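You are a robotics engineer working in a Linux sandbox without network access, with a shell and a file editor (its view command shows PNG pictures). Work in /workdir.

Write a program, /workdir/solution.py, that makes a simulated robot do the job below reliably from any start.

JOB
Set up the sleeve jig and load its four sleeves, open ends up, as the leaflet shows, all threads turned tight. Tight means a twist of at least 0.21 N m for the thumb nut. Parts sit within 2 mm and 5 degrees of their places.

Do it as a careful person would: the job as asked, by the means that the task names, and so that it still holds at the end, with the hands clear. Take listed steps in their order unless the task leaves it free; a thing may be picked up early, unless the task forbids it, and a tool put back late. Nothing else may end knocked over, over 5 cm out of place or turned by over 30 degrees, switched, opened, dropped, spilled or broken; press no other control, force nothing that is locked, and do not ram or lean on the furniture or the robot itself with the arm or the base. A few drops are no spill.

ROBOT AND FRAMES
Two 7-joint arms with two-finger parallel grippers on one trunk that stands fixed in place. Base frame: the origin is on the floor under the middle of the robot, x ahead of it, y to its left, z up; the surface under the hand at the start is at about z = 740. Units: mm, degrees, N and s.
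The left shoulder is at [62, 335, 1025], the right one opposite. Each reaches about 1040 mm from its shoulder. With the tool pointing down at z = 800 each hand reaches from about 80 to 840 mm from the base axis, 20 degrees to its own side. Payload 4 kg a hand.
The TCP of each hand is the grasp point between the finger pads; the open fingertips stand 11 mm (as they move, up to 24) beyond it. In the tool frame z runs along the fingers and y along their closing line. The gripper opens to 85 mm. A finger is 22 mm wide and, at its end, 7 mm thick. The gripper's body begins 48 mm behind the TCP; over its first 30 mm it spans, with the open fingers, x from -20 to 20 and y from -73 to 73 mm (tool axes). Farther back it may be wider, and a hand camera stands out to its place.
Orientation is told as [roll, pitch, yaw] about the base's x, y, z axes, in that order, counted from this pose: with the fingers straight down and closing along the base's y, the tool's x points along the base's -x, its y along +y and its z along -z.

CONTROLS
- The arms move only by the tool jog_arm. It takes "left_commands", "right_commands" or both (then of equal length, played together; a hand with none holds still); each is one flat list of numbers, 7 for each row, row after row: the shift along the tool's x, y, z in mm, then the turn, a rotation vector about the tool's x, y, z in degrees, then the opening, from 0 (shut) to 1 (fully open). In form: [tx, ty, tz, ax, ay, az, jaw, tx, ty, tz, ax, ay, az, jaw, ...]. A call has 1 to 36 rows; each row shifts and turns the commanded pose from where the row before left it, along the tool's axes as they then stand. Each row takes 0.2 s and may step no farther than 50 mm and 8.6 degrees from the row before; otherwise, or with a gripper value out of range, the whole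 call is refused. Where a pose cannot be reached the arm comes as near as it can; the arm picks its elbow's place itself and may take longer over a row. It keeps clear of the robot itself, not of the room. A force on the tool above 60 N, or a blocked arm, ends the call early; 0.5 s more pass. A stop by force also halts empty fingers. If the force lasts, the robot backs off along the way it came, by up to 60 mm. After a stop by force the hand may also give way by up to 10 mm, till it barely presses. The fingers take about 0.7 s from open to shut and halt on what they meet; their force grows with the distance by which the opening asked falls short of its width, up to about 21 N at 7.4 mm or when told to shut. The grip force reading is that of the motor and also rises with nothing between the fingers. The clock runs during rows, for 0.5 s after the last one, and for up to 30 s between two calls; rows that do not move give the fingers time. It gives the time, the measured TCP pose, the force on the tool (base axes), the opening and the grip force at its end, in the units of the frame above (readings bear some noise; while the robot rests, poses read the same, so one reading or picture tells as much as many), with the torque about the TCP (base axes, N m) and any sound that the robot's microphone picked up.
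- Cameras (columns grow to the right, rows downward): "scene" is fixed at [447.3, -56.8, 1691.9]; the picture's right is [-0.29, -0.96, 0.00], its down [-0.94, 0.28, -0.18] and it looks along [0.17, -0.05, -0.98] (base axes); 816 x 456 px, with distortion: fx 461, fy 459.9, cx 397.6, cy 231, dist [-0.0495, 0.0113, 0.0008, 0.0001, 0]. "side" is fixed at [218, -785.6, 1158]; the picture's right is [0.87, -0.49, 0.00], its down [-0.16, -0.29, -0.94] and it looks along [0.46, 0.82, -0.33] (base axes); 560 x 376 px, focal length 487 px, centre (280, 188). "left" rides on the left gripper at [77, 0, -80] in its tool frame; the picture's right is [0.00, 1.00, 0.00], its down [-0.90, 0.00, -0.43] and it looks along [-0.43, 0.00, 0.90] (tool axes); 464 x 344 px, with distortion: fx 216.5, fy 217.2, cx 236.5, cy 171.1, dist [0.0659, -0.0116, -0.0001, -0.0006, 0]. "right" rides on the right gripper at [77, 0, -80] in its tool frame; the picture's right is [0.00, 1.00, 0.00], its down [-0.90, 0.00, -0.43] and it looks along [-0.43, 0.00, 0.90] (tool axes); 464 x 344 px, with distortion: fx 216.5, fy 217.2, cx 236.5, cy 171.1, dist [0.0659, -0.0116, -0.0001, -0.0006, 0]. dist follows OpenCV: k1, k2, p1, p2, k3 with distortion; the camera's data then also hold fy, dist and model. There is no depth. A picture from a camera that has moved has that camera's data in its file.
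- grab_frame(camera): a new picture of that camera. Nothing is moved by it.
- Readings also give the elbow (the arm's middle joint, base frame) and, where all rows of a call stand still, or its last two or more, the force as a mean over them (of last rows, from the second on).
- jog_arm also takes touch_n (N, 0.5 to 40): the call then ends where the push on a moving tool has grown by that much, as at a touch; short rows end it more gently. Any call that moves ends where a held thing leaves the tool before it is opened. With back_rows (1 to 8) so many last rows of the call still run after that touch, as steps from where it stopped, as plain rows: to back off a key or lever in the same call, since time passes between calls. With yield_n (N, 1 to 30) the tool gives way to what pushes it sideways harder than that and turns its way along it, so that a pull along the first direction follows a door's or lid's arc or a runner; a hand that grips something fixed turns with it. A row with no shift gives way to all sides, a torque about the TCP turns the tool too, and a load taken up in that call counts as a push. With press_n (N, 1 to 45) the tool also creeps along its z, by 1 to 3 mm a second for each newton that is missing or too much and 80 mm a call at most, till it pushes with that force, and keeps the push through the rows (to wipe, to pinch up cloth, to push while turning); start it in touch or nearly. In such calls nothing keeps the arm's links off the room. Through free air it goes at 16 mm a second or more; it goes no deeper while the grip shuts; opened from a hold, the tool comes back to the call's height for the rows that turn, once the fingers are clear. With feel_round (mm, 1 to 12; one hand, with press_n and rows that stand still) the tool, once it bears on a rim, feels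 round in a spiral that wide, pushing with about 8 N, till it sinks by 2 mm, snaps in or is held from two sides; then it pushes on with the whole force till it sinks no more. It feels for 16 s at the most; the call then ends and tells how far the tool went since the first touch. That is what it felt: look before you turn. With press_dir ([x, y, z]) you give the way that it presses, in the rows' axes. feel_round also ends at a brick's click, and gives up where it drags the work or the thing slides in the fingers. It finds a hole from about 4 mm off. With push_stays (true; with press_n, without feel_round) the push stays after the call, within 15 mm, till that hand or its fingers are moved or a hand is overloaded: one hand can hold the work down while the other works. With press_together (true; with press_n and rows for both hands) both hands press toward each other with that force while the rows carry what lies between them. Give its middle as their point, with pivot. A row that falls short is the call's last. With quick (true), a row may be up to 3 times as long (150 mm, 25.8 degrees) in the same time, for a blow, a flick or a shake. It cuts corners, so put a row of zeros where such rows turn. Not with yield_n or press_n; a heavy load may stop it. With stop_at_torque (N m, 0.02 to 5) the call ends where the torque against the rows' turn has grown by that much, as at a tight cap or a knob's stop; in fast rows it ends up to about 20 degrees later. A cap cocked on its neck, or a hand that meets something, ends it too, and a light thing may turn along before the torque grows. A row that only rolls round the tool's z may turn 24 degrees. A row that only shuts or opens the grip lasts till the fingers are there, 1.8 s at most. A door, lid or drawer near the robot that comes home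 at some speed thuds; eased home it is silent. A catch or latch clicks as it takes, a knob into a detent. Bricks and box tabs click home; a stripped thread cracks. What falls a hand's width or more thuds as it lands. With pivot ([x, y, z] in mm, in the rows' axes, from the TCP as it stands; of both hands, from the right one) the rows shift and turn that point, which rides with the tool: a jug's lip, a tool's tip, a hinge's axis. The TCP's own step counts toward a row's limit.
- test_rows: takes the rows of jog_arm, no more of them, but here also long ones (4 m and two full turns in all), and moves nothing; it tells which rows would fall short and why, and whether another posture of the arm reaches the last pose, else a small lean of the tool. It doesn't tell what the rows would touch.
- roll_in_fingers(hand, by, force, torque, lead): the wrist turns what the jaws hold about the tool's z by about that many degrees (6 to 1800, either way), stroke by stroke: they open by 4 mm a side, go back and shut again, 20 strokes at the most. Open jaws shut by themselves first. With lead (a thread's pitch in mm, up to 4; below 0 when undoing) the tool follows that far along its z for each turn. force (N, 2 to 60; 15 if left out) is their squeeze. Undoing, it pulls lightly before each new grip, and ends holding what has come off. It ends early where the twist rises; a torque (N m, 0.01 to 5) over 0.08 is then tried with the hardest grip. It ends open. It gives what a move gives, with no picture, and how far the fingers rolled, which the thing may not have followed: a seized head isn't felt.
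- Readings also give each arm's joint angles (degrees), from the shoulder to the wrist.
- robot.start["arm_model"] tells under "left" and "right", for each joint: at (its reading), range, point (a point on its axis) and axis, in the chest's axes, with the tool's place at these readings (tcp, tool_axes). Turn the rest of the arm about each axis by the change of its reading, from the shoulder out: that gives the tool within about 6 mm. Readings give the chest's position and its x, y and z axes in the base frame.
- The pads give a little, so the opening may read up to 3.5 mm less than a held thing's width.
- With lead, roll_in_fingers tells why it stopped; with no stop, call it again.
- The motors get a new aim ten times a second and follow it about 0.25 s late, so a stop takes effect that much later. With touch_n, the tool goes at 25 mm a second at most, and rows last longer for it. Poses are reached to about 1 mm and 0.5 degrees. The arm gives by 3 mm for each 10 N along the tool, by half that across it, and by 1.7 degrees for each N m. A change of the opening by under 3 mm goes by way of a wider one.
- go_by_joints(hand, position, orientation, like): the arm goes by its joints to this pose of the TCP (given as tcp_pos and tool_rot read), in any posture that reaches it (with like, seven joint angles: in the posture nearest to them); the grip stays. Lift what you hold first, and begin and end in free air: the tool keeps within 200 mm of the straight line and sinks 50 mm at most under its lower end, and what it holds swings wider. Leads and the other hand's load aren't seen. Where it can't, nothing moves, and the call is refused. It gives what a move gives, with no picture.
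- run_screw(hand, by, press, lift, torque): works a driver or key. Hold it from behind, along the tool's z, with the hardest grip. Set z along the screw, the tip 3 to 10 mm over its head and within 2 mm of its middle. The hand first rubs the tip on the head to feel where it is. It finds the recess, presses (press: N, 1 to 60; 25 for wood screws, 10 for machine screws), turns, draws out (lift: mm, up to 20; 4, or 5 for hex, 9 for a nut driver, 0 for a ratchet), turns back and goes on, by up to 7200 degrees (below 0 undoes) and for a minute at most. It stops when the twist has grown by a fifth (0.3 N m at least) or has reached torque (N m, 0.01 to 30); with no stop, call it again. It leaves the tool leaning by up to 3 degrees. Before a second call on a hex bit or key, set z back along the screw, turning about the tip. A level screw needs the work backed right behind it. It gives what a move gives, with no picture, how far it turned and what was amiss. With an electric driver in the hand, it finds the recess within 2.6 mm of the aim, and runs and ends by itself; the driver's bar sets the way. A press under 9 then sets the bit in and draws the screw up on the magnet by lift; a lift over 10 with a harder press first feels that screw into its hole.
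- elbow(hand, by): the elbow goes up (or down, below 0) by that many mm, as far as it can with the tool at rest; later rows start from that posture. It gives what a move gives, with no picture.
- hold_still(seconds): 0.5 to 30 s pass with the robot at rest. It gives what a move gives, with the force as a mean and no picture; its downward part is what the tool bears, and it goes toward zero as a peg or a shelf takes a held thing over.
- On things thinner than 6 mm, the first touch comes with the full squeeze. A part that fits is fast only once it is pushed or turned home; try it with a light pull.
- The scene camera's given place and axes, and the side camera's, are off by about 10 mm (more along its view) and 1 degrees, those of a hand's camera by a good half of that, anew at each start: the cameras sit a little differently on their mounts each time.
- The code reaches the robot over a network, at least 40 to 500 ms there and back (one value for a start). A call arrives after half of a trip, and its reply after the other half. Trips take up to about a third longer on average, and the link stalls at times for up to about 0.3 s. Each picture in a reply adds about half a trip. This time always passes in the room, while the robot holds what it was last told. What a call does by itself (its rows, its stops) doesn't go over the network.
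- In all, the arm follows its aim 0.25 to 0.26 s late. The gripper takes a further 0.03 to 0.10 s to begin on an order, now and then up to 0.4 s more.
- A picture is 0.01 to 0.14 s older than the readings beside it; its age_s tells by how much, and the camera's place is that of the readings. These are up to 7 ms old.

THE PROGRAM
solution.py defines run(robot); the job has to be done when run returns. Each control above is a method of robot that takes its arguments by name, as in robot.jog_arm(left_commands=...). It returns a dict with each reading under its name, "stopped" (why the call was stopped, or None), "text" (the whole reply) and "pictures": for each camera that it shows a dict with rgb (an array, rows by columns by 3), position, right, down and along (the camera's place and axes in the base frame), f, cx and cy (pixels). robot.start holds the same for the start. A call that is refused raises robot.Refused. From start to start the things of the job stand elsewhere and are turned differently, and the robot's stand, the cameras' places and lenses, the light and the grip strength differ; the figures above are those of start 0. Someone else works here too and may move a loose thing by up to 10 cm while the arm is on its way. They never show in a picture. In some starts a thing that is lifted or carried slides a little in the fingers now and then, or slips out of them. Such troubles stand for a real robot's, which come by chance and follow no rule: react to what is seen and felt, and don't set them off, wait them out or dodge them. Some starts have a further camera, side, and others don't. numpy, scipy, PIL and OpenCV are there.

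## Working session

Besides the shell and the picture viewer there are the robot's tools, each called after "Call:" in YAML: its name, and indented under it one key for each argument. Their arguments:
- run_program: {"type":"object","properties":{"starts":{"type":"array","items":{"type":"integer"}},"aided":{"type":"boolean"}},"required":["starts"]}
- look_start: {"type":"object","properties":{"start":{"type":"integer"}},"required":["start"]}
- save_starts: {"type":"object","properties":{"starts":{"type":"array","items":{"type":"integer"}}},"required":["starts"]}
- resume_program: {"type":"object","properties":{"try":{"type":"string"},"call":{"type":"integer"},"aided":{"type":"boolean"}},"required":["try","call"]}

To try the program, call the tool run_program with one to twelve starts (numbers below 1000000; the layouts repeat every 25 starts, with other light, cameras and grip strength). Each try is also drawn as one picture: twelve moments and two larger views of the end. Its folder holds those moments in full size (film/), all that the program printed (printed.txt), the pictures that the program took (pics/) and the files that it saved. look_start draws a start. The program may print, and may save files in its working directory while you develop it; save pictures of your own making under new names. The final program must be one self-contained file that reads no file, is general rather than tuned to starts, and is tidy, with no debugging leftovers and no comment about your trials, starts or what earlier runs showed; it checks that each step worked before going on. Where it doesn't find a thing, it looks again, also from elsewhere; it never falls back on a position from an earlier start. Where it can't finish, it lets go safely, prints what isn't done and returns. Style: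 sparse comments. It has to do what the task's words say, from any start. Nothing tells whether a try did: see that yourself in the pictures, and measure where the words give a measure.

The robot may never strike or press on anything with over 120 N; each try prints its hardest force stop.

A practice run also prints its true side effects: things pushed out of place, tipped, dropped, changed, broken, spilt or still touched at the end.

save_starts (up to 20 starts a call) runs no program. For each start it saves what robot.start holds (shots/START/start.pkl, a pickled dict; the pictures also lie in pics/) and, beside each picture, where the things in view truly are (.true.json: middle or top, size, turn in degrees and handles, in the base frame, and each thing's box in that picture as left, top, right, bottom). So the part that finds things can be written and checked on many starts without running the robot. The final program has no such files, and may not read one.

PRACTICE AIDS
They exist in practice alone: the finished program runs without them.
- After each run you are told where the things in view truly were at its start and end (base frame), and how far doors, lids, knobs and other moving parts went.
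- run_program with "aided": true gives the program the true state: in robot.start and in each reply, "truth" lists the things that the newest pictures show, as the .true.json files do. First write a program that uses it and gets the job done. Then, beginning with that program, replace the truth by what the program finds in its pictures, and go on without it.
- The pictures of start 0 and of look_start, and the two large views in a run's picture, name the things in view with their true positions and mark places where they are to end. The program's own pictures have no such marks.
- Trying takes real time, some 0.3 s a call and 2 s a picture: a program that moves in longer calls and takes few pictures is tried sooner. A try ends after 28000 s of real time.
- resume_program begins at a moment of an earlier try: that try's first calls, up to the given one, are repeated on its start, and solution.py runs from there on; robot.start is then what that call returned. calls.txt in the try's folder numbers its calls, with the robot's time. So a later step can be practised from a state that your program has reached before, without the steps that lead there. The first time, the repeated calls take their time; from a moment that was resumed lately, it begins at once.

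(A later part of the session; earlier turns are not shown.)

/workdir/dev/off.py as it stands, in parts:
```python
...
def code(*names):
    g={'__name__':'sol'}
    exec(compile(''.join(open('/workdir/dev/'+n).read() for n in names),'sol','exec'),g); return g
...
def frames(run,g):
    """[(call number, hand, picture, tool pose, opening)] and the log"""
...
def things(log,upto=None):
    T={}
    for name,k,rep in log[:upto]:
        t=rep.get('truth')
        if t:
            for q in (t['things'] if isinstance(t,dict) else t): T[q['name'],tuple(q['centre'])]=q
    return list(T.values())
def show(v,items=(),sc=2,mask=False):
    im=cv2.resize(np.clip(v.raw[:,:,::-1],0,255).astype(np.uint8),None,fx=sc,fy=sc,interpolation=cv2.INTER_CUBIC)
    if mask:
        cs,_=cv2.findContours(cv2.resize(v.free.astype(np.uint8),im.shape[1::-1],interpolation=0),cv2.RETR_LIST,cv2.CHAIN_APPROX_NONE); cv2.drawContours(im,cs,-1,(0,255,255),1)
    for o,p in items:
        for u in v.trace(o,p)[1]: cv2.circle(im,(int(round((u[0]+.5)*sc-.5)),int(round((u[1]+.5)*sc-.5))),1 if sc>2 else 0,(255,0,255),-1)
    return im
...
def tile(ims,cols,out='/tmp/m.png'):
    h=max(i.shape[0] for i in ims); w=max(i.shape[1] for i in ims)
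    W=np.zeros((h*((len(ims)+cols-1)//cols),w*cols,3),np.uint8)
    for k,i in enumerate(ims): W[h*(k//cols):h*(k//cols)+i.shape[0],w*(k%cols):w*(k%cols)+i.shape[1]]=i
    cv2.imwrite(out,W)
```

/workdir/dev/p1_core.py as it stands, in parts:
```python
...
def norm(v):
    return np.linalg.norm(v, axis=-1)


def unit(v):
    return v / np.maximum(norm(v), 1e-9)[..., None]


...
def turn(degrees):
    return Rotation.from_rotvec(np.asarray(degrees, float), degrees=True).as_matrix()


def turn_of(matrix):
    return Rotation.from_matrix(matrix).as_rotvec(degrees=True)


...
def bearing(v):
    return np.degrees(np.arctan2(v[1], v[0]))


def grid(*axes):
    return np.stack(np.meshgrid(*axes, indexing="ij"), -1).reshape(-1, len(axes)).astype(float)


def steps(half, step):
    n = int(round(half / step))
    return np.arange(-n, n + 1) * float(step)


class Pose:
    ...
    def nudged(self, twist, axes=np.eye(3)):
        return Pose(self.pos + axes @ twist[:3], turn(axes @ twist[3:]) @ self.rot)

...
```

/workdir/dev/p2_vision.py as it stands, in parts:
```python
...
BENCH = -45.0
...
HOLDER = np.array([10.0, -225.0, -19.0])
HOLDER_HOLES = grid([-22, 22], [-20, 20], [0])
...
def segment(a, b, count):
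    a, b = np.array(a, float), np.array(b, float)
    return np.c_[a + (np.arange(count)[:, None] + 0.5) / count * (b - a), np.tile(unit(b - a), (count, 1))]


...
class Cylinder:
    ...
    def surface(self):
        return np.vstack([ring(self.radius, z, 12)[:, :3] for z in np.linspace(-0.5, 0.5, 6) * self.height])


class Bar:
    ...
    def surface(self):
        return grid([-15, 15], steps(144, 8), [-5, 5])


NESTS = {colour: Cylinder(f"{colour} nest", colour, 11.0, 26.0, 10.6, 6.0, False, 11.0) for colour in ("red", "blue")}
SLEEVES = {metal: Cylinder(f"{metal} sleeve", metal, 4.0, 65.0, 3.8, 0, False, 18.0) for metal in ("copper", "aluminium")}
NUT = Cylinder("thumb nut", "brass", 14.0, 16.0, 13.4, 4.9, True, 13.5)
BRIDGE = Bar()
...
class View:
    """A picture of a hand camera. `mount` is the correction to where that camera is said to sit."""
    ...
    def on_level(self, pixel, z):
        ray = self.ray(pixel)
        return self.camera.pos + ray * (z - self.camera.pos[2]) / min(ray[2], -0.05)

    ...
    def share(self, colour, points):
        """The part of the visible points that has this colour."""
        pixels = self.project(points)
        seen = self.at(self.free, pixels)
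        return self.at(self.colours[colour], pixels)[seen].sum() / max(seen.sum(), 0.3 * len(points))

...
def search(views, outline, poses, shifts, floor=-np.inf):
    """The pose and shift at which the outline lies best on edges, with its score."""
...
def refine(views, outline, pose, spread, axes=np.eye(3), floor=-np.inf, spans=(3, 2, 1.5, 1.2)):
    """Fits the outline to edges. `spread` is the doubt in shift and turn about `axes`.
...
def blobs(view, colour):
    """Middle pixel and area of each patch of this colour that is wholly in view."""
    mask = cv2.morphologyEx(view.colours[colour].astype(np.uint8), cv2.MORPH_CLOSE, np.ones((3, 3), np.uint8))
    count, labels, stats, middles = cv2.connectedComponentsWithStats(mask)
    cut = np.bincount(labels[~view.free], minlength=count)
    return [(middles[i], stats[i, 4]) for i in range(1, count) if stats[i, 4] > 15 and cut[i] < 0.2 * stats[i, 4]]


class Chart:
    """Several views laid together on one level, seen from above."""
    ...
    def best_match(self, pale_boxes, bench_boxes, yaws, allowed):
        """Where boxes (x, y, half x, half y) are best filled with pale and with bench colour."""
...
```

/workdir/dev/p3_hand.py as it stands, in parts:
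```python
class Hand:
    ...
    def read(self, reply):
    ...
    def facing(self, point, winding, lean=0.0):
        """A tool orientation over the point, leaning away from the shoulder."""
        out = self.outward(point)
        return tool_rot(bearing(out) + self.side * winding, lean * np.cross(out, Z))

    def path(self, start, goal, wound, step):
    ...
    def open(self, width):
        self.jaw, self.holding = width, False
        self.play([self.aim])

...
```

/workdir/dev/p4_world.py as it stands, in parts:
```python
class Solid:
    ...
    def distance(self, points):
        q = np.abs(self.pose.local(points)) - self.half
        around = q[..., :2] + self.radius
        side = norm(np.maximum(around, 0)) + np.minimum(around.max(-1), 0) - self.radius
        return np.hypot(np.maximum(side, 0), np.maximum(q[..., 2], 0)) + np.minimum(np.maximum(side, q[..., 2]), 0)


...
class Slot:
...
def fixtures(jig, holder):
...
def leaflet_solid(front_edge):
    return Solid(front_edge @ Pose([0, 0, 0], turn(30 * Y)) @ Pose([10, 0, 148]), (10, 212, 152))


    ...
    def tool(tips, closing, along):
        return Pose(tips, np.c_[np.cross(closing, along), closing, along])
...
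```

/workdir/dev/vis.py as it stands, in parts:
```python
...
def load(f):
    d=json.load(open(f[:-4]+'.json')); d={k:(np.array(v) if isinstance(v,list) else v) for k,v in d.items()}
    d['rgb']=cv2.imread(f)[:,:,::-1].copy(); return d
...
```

View /tmp/m.png

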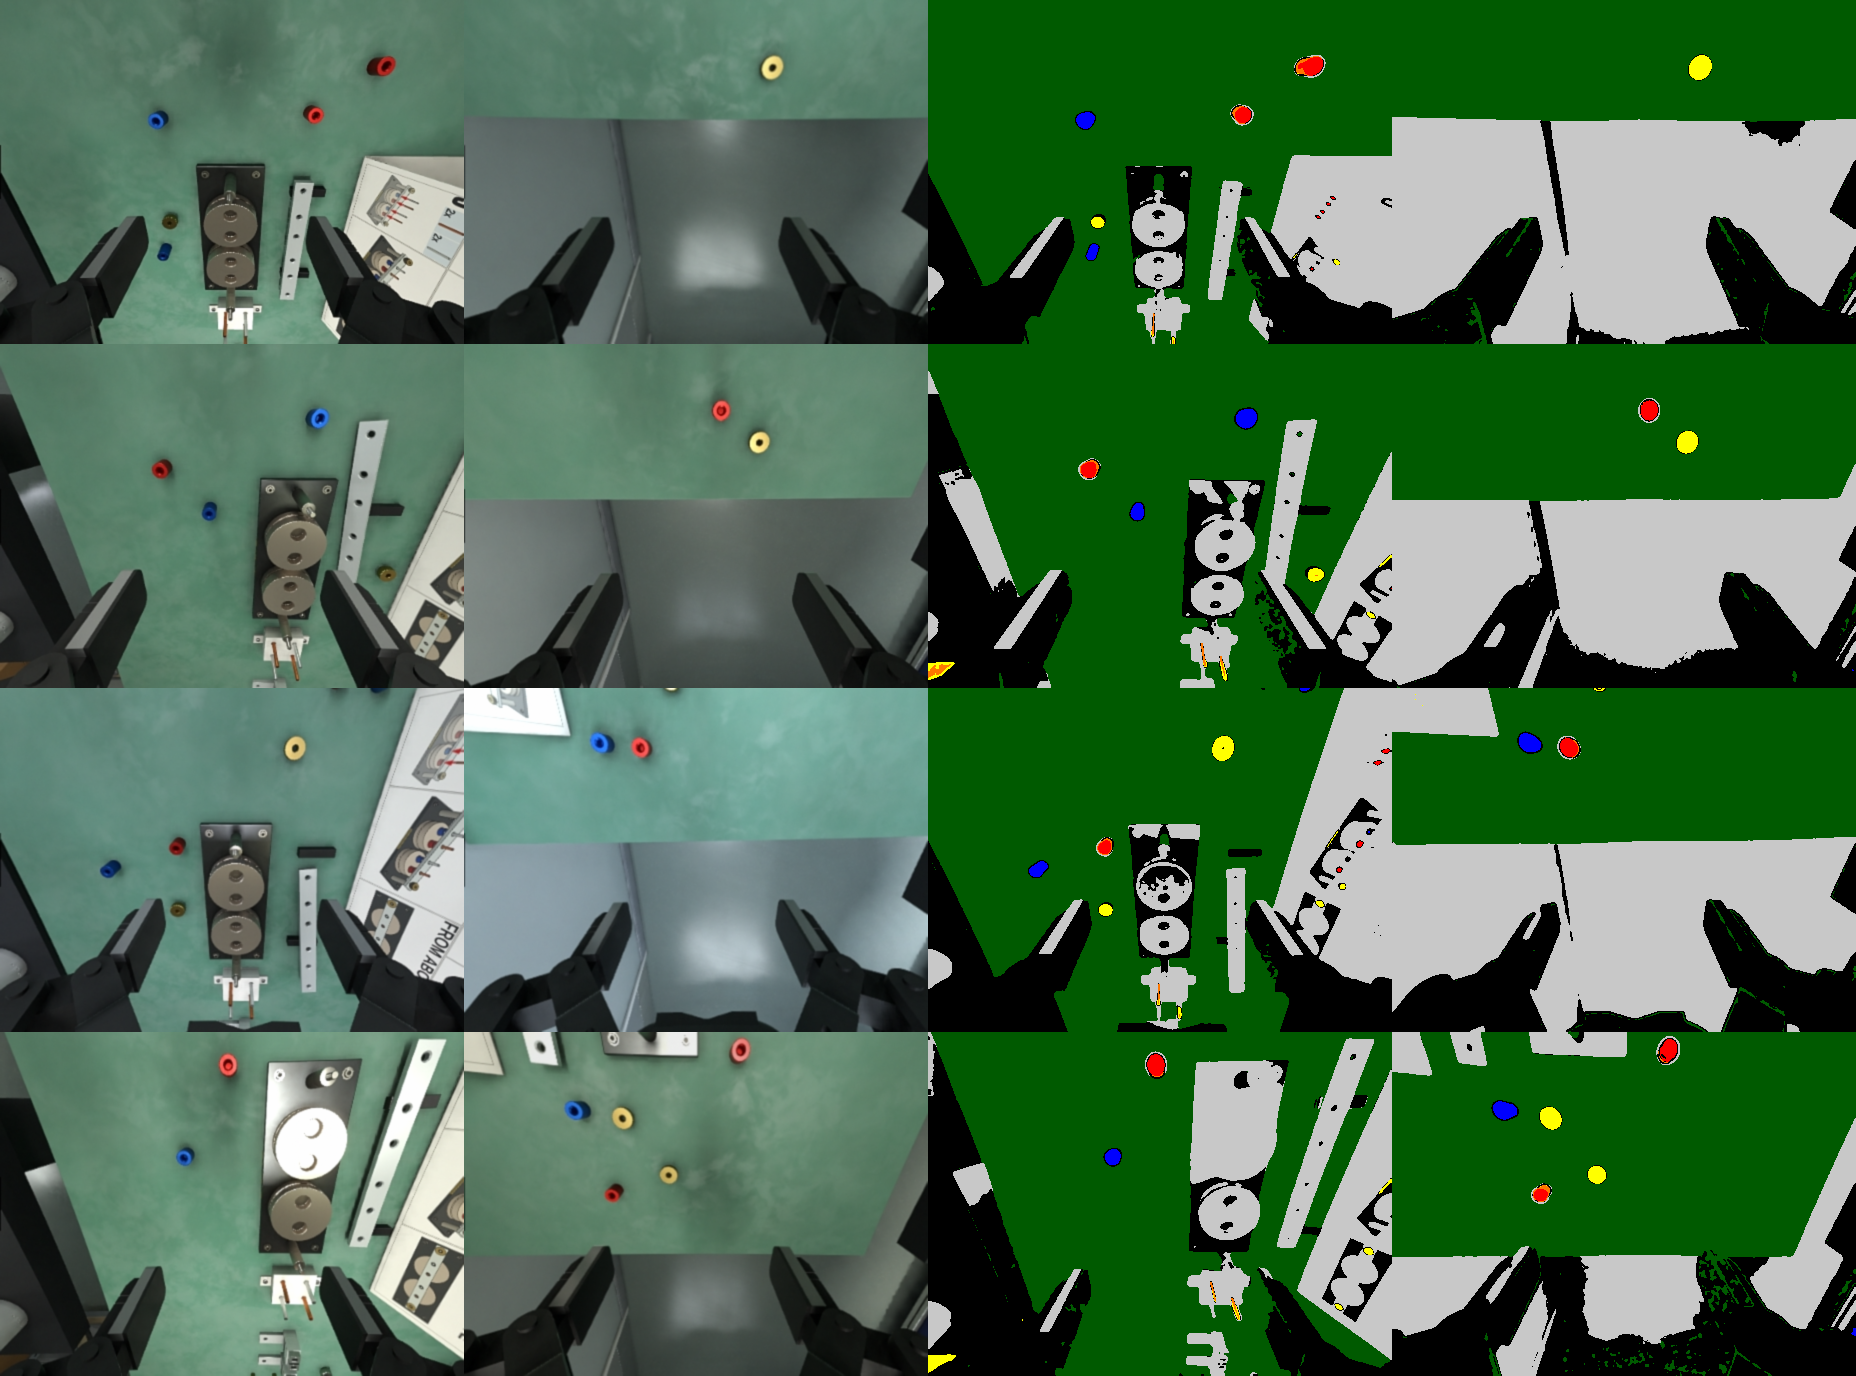

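```bash
cd /workdir; python3 - <<'E'
import re
p='dev/p1_core.py'; s=open(p).read()
s=s.replace('''    return Rotation.from_rotvec(np.asarray(degrees, float), degrees=True).as_matrix()''','''    return cv2.Rodrigues(np.radians(np.asarray(degrees, float)))[0]''')
s=s.replace('''def unit(v):''','''def cross(a, b):
    return np.array([a[1] * b[2] - a[2] * b[1], a[2] * b[0] - a[0] * b[2], a[0] * b[1] - a[1] * b[0]], float)


def unit(v):''')
open(p,'w').write(s)
for p in ('p1_core','p2_vision','p3_hand','p4_world'):
    p=f'dev/{p}.py'; s=open(p).read(); open(p,'w').write(s.replace('np.cross(','cross('))
E
cat > dev/p4b_find.py <<'E'


def filled(views, kind, pose):
    """The part of the thing's body that shows its colour, in the view where that is largest."""
    return max(view.share(kind.colour, pose(0.8 * kind.surface())) for view in views)


def hidden(view, point, solids):
    sight = np.linspace(point, view.camera.pos, 60)
    return any(solid.distance(sight).min() < 0 for solid in solids)


def sightings(view, kind, bench, solids):
    """Places on the bench where a patch of this part's colour and about its size is seen."""
    for pixel, area in blobs(view, kind.colour):
        place = view.on_level(pixel, bench + min(kind.height / 2, kind.radius + 2))
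        offset = view.camera.local(place)
        size = area / view.focal.prod() * offset[2] ** 3 / norm(offset)
        if 0.3 < size / (kind.width * max(kind.height, 20)) < 1.9 and not hidden(view, place, solids):
            yield place


def fit_near(views, kind, pose, reach):
    """Fits a part that has moved, at most, along the level that it is on."""
    _, pose = search(views, kind.outline, [pose], grid(steps(reach, 1), steps(reach, 1), [0]))
    return refine(views, kind.outline, pose, [3, 3, 0.3, 0.3, 0.3, 0])


def fit_bridge(views, guess, wide):
    rolls, pitches, heights = ((steps(45, 15), (-5, 0, 5), steps(12, 4)) if wide else ([0], [0], [0]))
    poses = [guess.nudged(np.r_[0, 0, 0, pitch, 0, yaw], guess.rot) @ Pose([0, 0, 0], turn(roll * Y))
             for roll in rolls for pitch in pitches for yaw in (-1, 0, 1)]
    _, pose = search(views, BRIDGE.outline, poses, grid(steps(6, 2), steps(6, 3), heights) @ guess.rot.T)
    return refine(views, BRIDGE.outline, pose, [4, 4, 4, 3, 8, 2], pose.rot)


def spot_bridge(views, jig, leaflet):
    def allowed(places):
        return (leaflet.distance(places) > 12) & (jig.local(places)[..., 1] > -330)
    chart = Chart(views, jig.pos, jig.pos[2] + BENCH + 20)
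    score, pose = chart.best_match([(0, 0, 9, 135)], [(-24, 0, 4, 135), (24, 0, 4, 135), (0, 156, 12, 5), (0, -156, 12, 5)],
                                   np.arange(-90, 90, 2), allowed)
    return pose if score > 0.25 else None


def spot_leaflet(views, jig):
    """The middle of the leaflet's lower edge."""
    def allowed(places):
        local = jig.local(places)
        return (local[..., 0] > 70) & (np.abs(local[..., 1]) < 200)
    chart = Chart(views, jig.pos, jig.pos[2] + BENCH + 3)
    score, pose = chart.best_match([(8, 0, 6, 200), (50, 0, 20, 180)], [(-6, 0, 4, 200), (6, 225, 4, 10), (6, -225, 4, 10)],
                                   np.arange(-24, 25, 1.5), allowed)
    return pose if score > 0.2 else None


def fit_holder(views, jig):
    _, pose = search(views, holder_outline, [jig @ Pose(HOLDER)], grid(steps(24, 1.5), steps(24, 1.5), [0]))
    return refine(views, holder_outline, pose, [3, 3, 0.5, 0, 0, 2])
E
cat > /tmp/t2.py <<'E'
import sys; sys.path.insert(0,'/workdir/dev')
from off import *
g=code('p1_core.py','p2_vision.py','p3_hand.py','p4_world.py','p4b_find.py'); globals().update({k:v for k,v in g.items() if not k.startswith('__')})
cal=pickle.load(open('/tmp/cal.pkl','rb'))
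ims=[]
for run,(mr,ml,jp,jr) in cal.items():
    fr,log=frames(run,g); jig=Pose(jp,jr)
    A=[View(p,mr if h=='right' else ml,t,o) for n,h,p,t,o in fr]
    V=[v for v in A if v.tool.pos[2]>990]
    T=things(log)
    print(run,jig.pos)
    t=time.time(); lf=spot_leaflet(A[:6],jig); print(' leaflet',jig.local(lf.pos),bearing(lf.rot[:,0]),round(time.time()-t,1))
    L=leaflet_solid(lf)
    t=time.time(); b=spot_bridge(A[:6],jig,L); print(' bridge',b.pos,bearing(b.rot[:,0]),round(time.time()-t,1))
    t=time.time(); b,s=fit_bridge(A[:6],b,True); print('   fit',b.pos,turn_of(b.rot),round(s,2),round(time.time()-t,1),[(q['centre'],q['yaw'],q['tilt']) for q in T if 'bridge' in q['name']])
    h,s=fit_holder([A[0],A[6]],jig); print(' holder',jig.local(h.pos),turn_of(h.rot),s)
    for hole in HOLDER_HOLES:
        p=h@Pose(hole+[0,0,12.5]); k=SLEEVES['copper']
        q,s=fit_near([A[6]],k,p,2); print('    ',hole,(q.pos-p.pos),round(s,2),[round(filled([A[6]],k,q),2) for k in SLEEVES.values()])
    sol=fixtures(jig,h)+[L]
    for k in (*NESTS.values(),NUT):
        tr=np.array([q['centre'] for q in T if q['name']==k.name])
        for i,v in enumerate(A[:6]+V[2:]):
            for p in sightings(v,k,jig.pos[2]+BENCH,sol):
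                p[2]=740+k.height/2; q,s=fit_near([v],k,Pose(p),6)
                print('  ',k.name,i,p,'err',norm(tr-p).min().round(1),'fit',norm(tr-q.pos).min().round(1),round(s,2),round(filled([v],k,q),2))
    ims+=[show(v,[(BRIDGE.outline,b),(holder_outline,h),(lambda e:segment((0,-210,0),(0,210,0),80),lf)],sc=1) for v in (A[0],A[1],A[4],A[6])]
tile(ims,4)
E
python3 /tmp/t2.py
```

```text
007_start1 [ 554.93 -219.51  785.17]
 leaflet [215.88 -48.52 -42.  ] 0.0 2.4
 bridge [ 678.93 -243.51  760.17] 0.0 5.2
   fit [ 677.16 -236.84  759.12] [-0.05 -1.2  -0.23] 0.75 7.9 [([677.0, -237.0, 759.0], -90.0, 0)]
 holder [   9.45 -225.27  -19.24] [-0.    0.    0.14] 0.8508064516129032
     [-22. -20.   0.] [ 0.01  0.07 -0.01] 0.47 [np.float64(0.0), np.float64(0.93)]
     [-22.  20.   0.] [ 0.16  0.27 -0.01] 0.66 [np.float64(0.64), np.float64(0.15)]
     [ 22. -20.   0.] [ 0.09  0.73 -0.  ] 0.62 [np.float64(0.61), np.float64(0.22)]
     [22. 20.  0.] [ 0.29 -0.67 -0.01] 0.54 [np.float64(0.0), np.float64(0.94)]
   red nest 1 [758.65  76.96 753.  ] err 4.7 fit 0.7 0.88 0.71
   red nest 1 [679.99  14.38 753.  ] err 3.1 fit 0.8 0.81 0.78
   red nest 4 [678.85  18.43 753.  ] err 3.9 fit 0.8 0.8 0.74
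   red nest 4 [756.38  79.62 753.  ] err 4.3 fit 1.0 0.74 0.68
   red nest 5 [679.95  21.53 753.  ] err 7.2 fit 0.7 0.51 0.51
   red nest 5 [755.81  78.75 753.  ] err 3.3 fit 1.6 0.69 0.6
   blue nest 0 [ 421.35 -256.84  753.  ] err 1.9 fit 0.8 0.79 0.92
   blue nest 1 [446.09   4.98 753.  ] err 3.1 fit 1.1 0.8 0.99
   blue nest 1 [ 422.02 -257.7   753.  ] err 2.0 fit 1.4 0.7 0.88
   blue nest 2 [447.     8.75 753.  ] err 3.4 fit 1.1 0.77 0.97
   blue nest 2 [ 420.61 -256.31  753.  ] err 2.4 fit 0.2 0.88 0.94
   blue nest 3 [ 421.85 -257.82  753.  ] err 2.2 fit 0.5 0.76 0.99
   thumb nut 0 [ 438.   -185.14  748.  ] err 3.0 fit 0.6 0.7 0.86
   thumb nut 0 [ 584.24 -522.03  748.  ] err 366.2 fit 365.8 0.35 0.42
   thumb nut 1 [ 438.72 -188.46  748.  ] err 4.1 fit 0.8 0.63 0.62
   thumb nut 2 [ 437.74 -182.98  748.  ] err 3.8 fit 0.7 0.66 0.82
   thumb nut 3 [ 620.19 -534.47  748.  ] err 392.7 fit 397.4 0.24 0.26
   thumb nut 5 [ 451.04 -183.41  748.  ] err 10.2 fit 2.5 0.35 1.0
   thumb nut 5 [ 496.12 -218.72  748.  ] err 64.6 fit 63.5 0.28 0.17
   thumb nut 6 [499.86 179.56 748.  ] err 2.2 fit 0.9 0.72 1.0
007_start8 [ 654.6  -169.12  785.02]
 leaflet [218.    -0.13 -42.  ] 0.0 2.8
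 bridge [748.6  -79.12 760.02] 6.000000000000001 4.7
   fit [752.36 -83.32 753.95] [  2.26 -40.36   5.74] 0.67 7.2 [([753.0, -84.0, 754.0], -84.0, 42)]
 holder [   9.96 -225.28  -19.2 ] [-0.    0.    0.09] 0.8387096774193549
     [-22. -20.   0.] [-0.11 -1.03 -0.01] 0.56 [np.float64(0.0), np.float64(1.0)]
     [-22.  20.   0.] [-0.14 -0.85 -0.01] 0.52 [np.float64(0.83), np.float64(0.11)]
     [ 22. -20.   0.] [ 0.16 -1.13 -0.01] 0.49 [np.float64(0.82), np.float64(0.14)]
     [22. 20.  0.] [ 0.56 -1.18  0.  ] 0.49 [np.float64(0.0), np.float64(1.0)]
   red nest 1 [450.09  -6.36 753.  ] err 3.2 fit 0.4 0.84 0.81
   red nest 6 [575.09 172.02 753.  ] err 2.2 fit 1.7 0.71 1.0
   blue nest 0 [515.85 -71.68 753.  ] err 2.2 fit 0.9 0.8 0.86
   blue nest 1 [666.57  63.33 753.  ] err 2.6 fit 0.4 0.75 0.94
   blue nest 1 [517.48 -73.   753.  ] err 1.1 fit 0.4 0.77 0.96
   blue nest 2 [663.76  65.97 753.  ] err 3.0 fit 0.3 0.91 0.99
   blue nest 2 [515.37 -69.6  753.  ] err 3.6 fit 1.0 0.84 0.93
   blue nest 4 [664.16  62.03 753.  ] err 1.0 fit 1.5 0.81 1.0
   blue nest 5 [665.05  66.   753.  ] err 3.2 fit 2.1 0.8 1.0
   thumb nut 0 [ 839.17 -195.89  748.  ] err 4.2 fit 1.8 0.69 0.75
   thumb nut 0 [ 700.88 -463.26  748.  ] err 299.0 fit 308.7 0.31 0.35
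   thumb nut 1 [ 839.99 -199.42  748.  ] err 6.0 fit 1.4 0.7 0.68
   thumb nut 1 [ 707.11 -493.63  748.  ] err 323.9 fit 313.6 0.33 0.33
   thumb nut 3 [ 843.03 -196.5   748.  ] err 8.0 fit 2.0 0.71 0.68
   thumb nut 3 [ 724.6 -492.5  748. ] err 316.4 fit 306.0 0.4 0.15
   thumb nut 4 [ 842.09 -195.56  748.  ] err 7.1 fit 2.0 0.66 0.67
   thumb nut 5 [ 595.94 -170.05  748.  ] err 240.5 fit 237.7 0.25 0.25
   thumb nut 5 [ 840.41 -194.31  748.  ] err 5.7 fit 4.6 0.41 0.75
   thumb nut 6 [519.73 212.06 748.  ] err 2.5 fit 0.9 0.75 1.0
007_start10 [ 554.99 -170.26  785.25]
 leaflet [212.14 105.71 -42.  ] -1.5000000000000002 2.8
 bridge [ 696.99 -252.26  760.25] 8.0 5.8
   fit [ 696.04 -244.82  757.99] [-4.95 -1.26  6.38] 0.71 6.9 [([696.0, -244.0, 758.0], -84.0, 5)]
 holder [   9.76 -224.98  -19.09] [0.   0.   0.07] 0.7903225806451613
     [-22. -20.   0.] [ 0.05 -0.59 -0.  ] 0.58 [np.float64(0.0), np.float64(1.0)]
     [-22.  20.   0.] [-0.38 -1.41 -0.  ] 0.52 [np.float64(0.68), np.float64(0.19)]
     [ 22. -20.   0.] [-0.21  0.73 -0.01] 0.55 [np.float64(0.64), np.float64(0.25)]
     [22. 20.  0.] [ 0.56 -1.51  0.  ] 0.47 [np.float64(0.0), np.float64(1.0)]
   red nest 1 [457.05 -58.81 753.  ] err 3.4 fit 0.7 0.74 0.75
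   red nest 3 [460.45 -53.96 753.  ] err 2.5 fit 0.7 0.94 0.75
   red nest 4 [459.88 -50.63 753.  ] err 5.4 fit 0.5 0.88 0.69
   red nest 5 [459.85 -53.52 753.  ] err 2.6 fit 0.7 0.68 0.81
   red nest 5 [680.19 160.33 753.  ] err 2.6 fit 0.1 0.66 0.72
   red nest 6 [681.23 156.76 753.  ] err 2.6 fit 0.8 0.74 0.93
   blue nest 0 [339.73 -98.41 753.  ] err 2.3 fit 0.9 0.8 0.99
   blue nest 1 [340.25 -99.48 753.  ] err 2.3 fit 0.9 0.77 0.94
   blue nest 2 [339.79 -97.87 753.  ] err 2.2 fit 0.8 0.73 0.94
   blue nest 4 [731.55 154.5  753.  ] err 2.2 fit 0.5 0.69 0.99
   blue nest 5 [730.03 152.78 753.  ] err 0.2 fit 0.9 0.73 0.92
   blue nest 6 [732.77 151.49 753.  ] err 3.2 fit 1.3 0.77 0.96
   thumb nut 0 [ 440.87 -188.89  748.  ] err 3.3 fit 0.3 0.65 0.88
   thumb nut 0 [ 585.26 -463.23  748.  ] err 309.4 fit 320.0 0.34 0.36
   thumb nut 1 [635.74  84.34 748.  ] err 0.8 fit 0.7 0.73 1.0
   thumb nut 1 [ 441.87 -191.04  748.  ] err 3.7 fit 0.4 0.56 0.69
   thumb nut 1 [ 592.62 -506.49  748.  ] err 351.5 fit 350.8 0.45 0.36
   thumb nut 2 [634.24  87.43 748.  ] err 3.5 fit 0.8 0.52 0.62
   thumb nut 2 [ 440.48 -188.53  748.  ] err 3.6 fit 0.4 0.69 0.89
   thumb nut 3 [ 443.41 -190.03  748.  ] err 2.1 fit 0.6 0.62 1.0
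   thumb nut 3 [ 617.65 -471.02  748.  ] err 332.0 fit 327.3 0.35 0.07
   thumb nut 4 [ 443.7  -188.98  748.  ] err 1.0 fit 0.5 0.94 1.0
   thumb nut 4 [639.29  91.37 748.  ] err 8.5 fit 0.4 0.59 0.57
   thumb nut 5 [ 448.69 -188.41  748.  ] err 4.7 fit 0.3 0.67 1.0
   thumb nut 5 [ 496.23 -171.57  748.  ] err 54.8 fit 55.9 0.28 0.24
   thumb nut 5 [642.95  94.12 748.  ] err 12.9 fit 1.5 0.7 0.39
007_start14 [655.21 -20.3  785.01]
 leaflet [176.04 -35.78 -42.  ] -3.0000000000000004 3.0
 bridge [775.21  -4.3  760.01] -2.0 5.4
   fit [773.57  -1.03 758.33] [-0.04 -1.57 -2.83] 0.71 8.0 [([773.0, 0.0, 759.0], -93.0, 0)]
 holder [  10.01 -225.32  -19.12] [-0.   -0.   -0.04] 0.8508064516129032
     [-22. -20.   0.] [-0.04 -0.85  0.  ] 0.6 [np.float64(0.0), np.float64(0.99)]
     [-22.  20.   0.] [ 0.35  0.05 -0.01] 0.56 [np.float64(0.58), np.float64(0.19)]
     [ 22. -20.   0.] [ 0.45 -1.27 -0.01] 0.53 [np.float64(0.65), np.float64(0.11)]
     [22. 20.  0.] [ 0.55 -1.1  -0.01] 0.53 [np.float64(0.0), np.float64(1.0)]
   red nest 1 [546.8  126.55 753.  ] err 1.6 fit 0.5 0.75 1.0
   red nest 2 [544.2  128.89 753.  ] err 4.8 fit 0.6 0.83 0.62
   red nest 4 [547.66 134.46 753.  ] err 9.5 fit 1.0 0.85 0.56
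   red nest 4 [732.81 310.21 753.  ] err 2.9 fit 1.5 0.72 0.48
   red nest 5 [548.92 130.19 753.  ] err 5.5 fit 1.6 0.81 0.65
   red nest 5 [735.11 317.52 753.  ] err 5.5 fit 0.9 0.65 0.62
   red nest 6 [546.39 123.11 753.  ] err 2.0 fit 1.0 0.65 0.79
   red nest 6 [736.69 315.85 753.  ] err 5.5 fit 1.6 0.83 0.65
   blue nest 1 [478.45  11.7  753.  ] err 2.0 fit 0.3 0.72 0.97
   blue nest 2 [760.32 195.   753.  ] err 2.4 fit 0.9 0.76 1.0
   blue nest 2 [477.58  13.57 753.  ] err 2.5 fit 0.3 0.87 0.94
   blue nest 4 [760.88 193.76 753.  ] err 2.0 fit 1.9 0.73 0.93
   blue nest 5 [763.86 194.06 753.  ] err 5.0 fit 0.9 0.54 0.6
   blue nest 6 [761.94 192.11 753.  ] err 3.1 fit 1.1 0.83 0.9
   thumb nut 1 [ 704.32 -316.55  748.  ] err 517.6 fit 525.2 0.24 0.36
   thumb nut 2 [702.26 206.88 748.  ] err 6.0 fit 1.3 0.63 0.69
   thumb nut 4 [706.29 207.61 748.  ] err 8.5 fit 1.3 0.53 0.56
   thumb nut 5 [596.45 -24.33 748.  ] err 248.4 fit 242.5 0.19 0.22
   thumb nut 5 [650.04 297.05 748.  ] err 16.6 fit 7.4 0.39 0.42
   thumb nut 5 [709.55 211.54 748.  ] err 13.6 fit 3.2 0.47 0.47
   thumb nut 6 [704.19 200.82 748.  ] err 3.2 fit 1.2 0.61 0.97
   thumb nut 6 [644.91 282.83 748.  ] err 2.1 fit 1.5 0.65 0.97
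```

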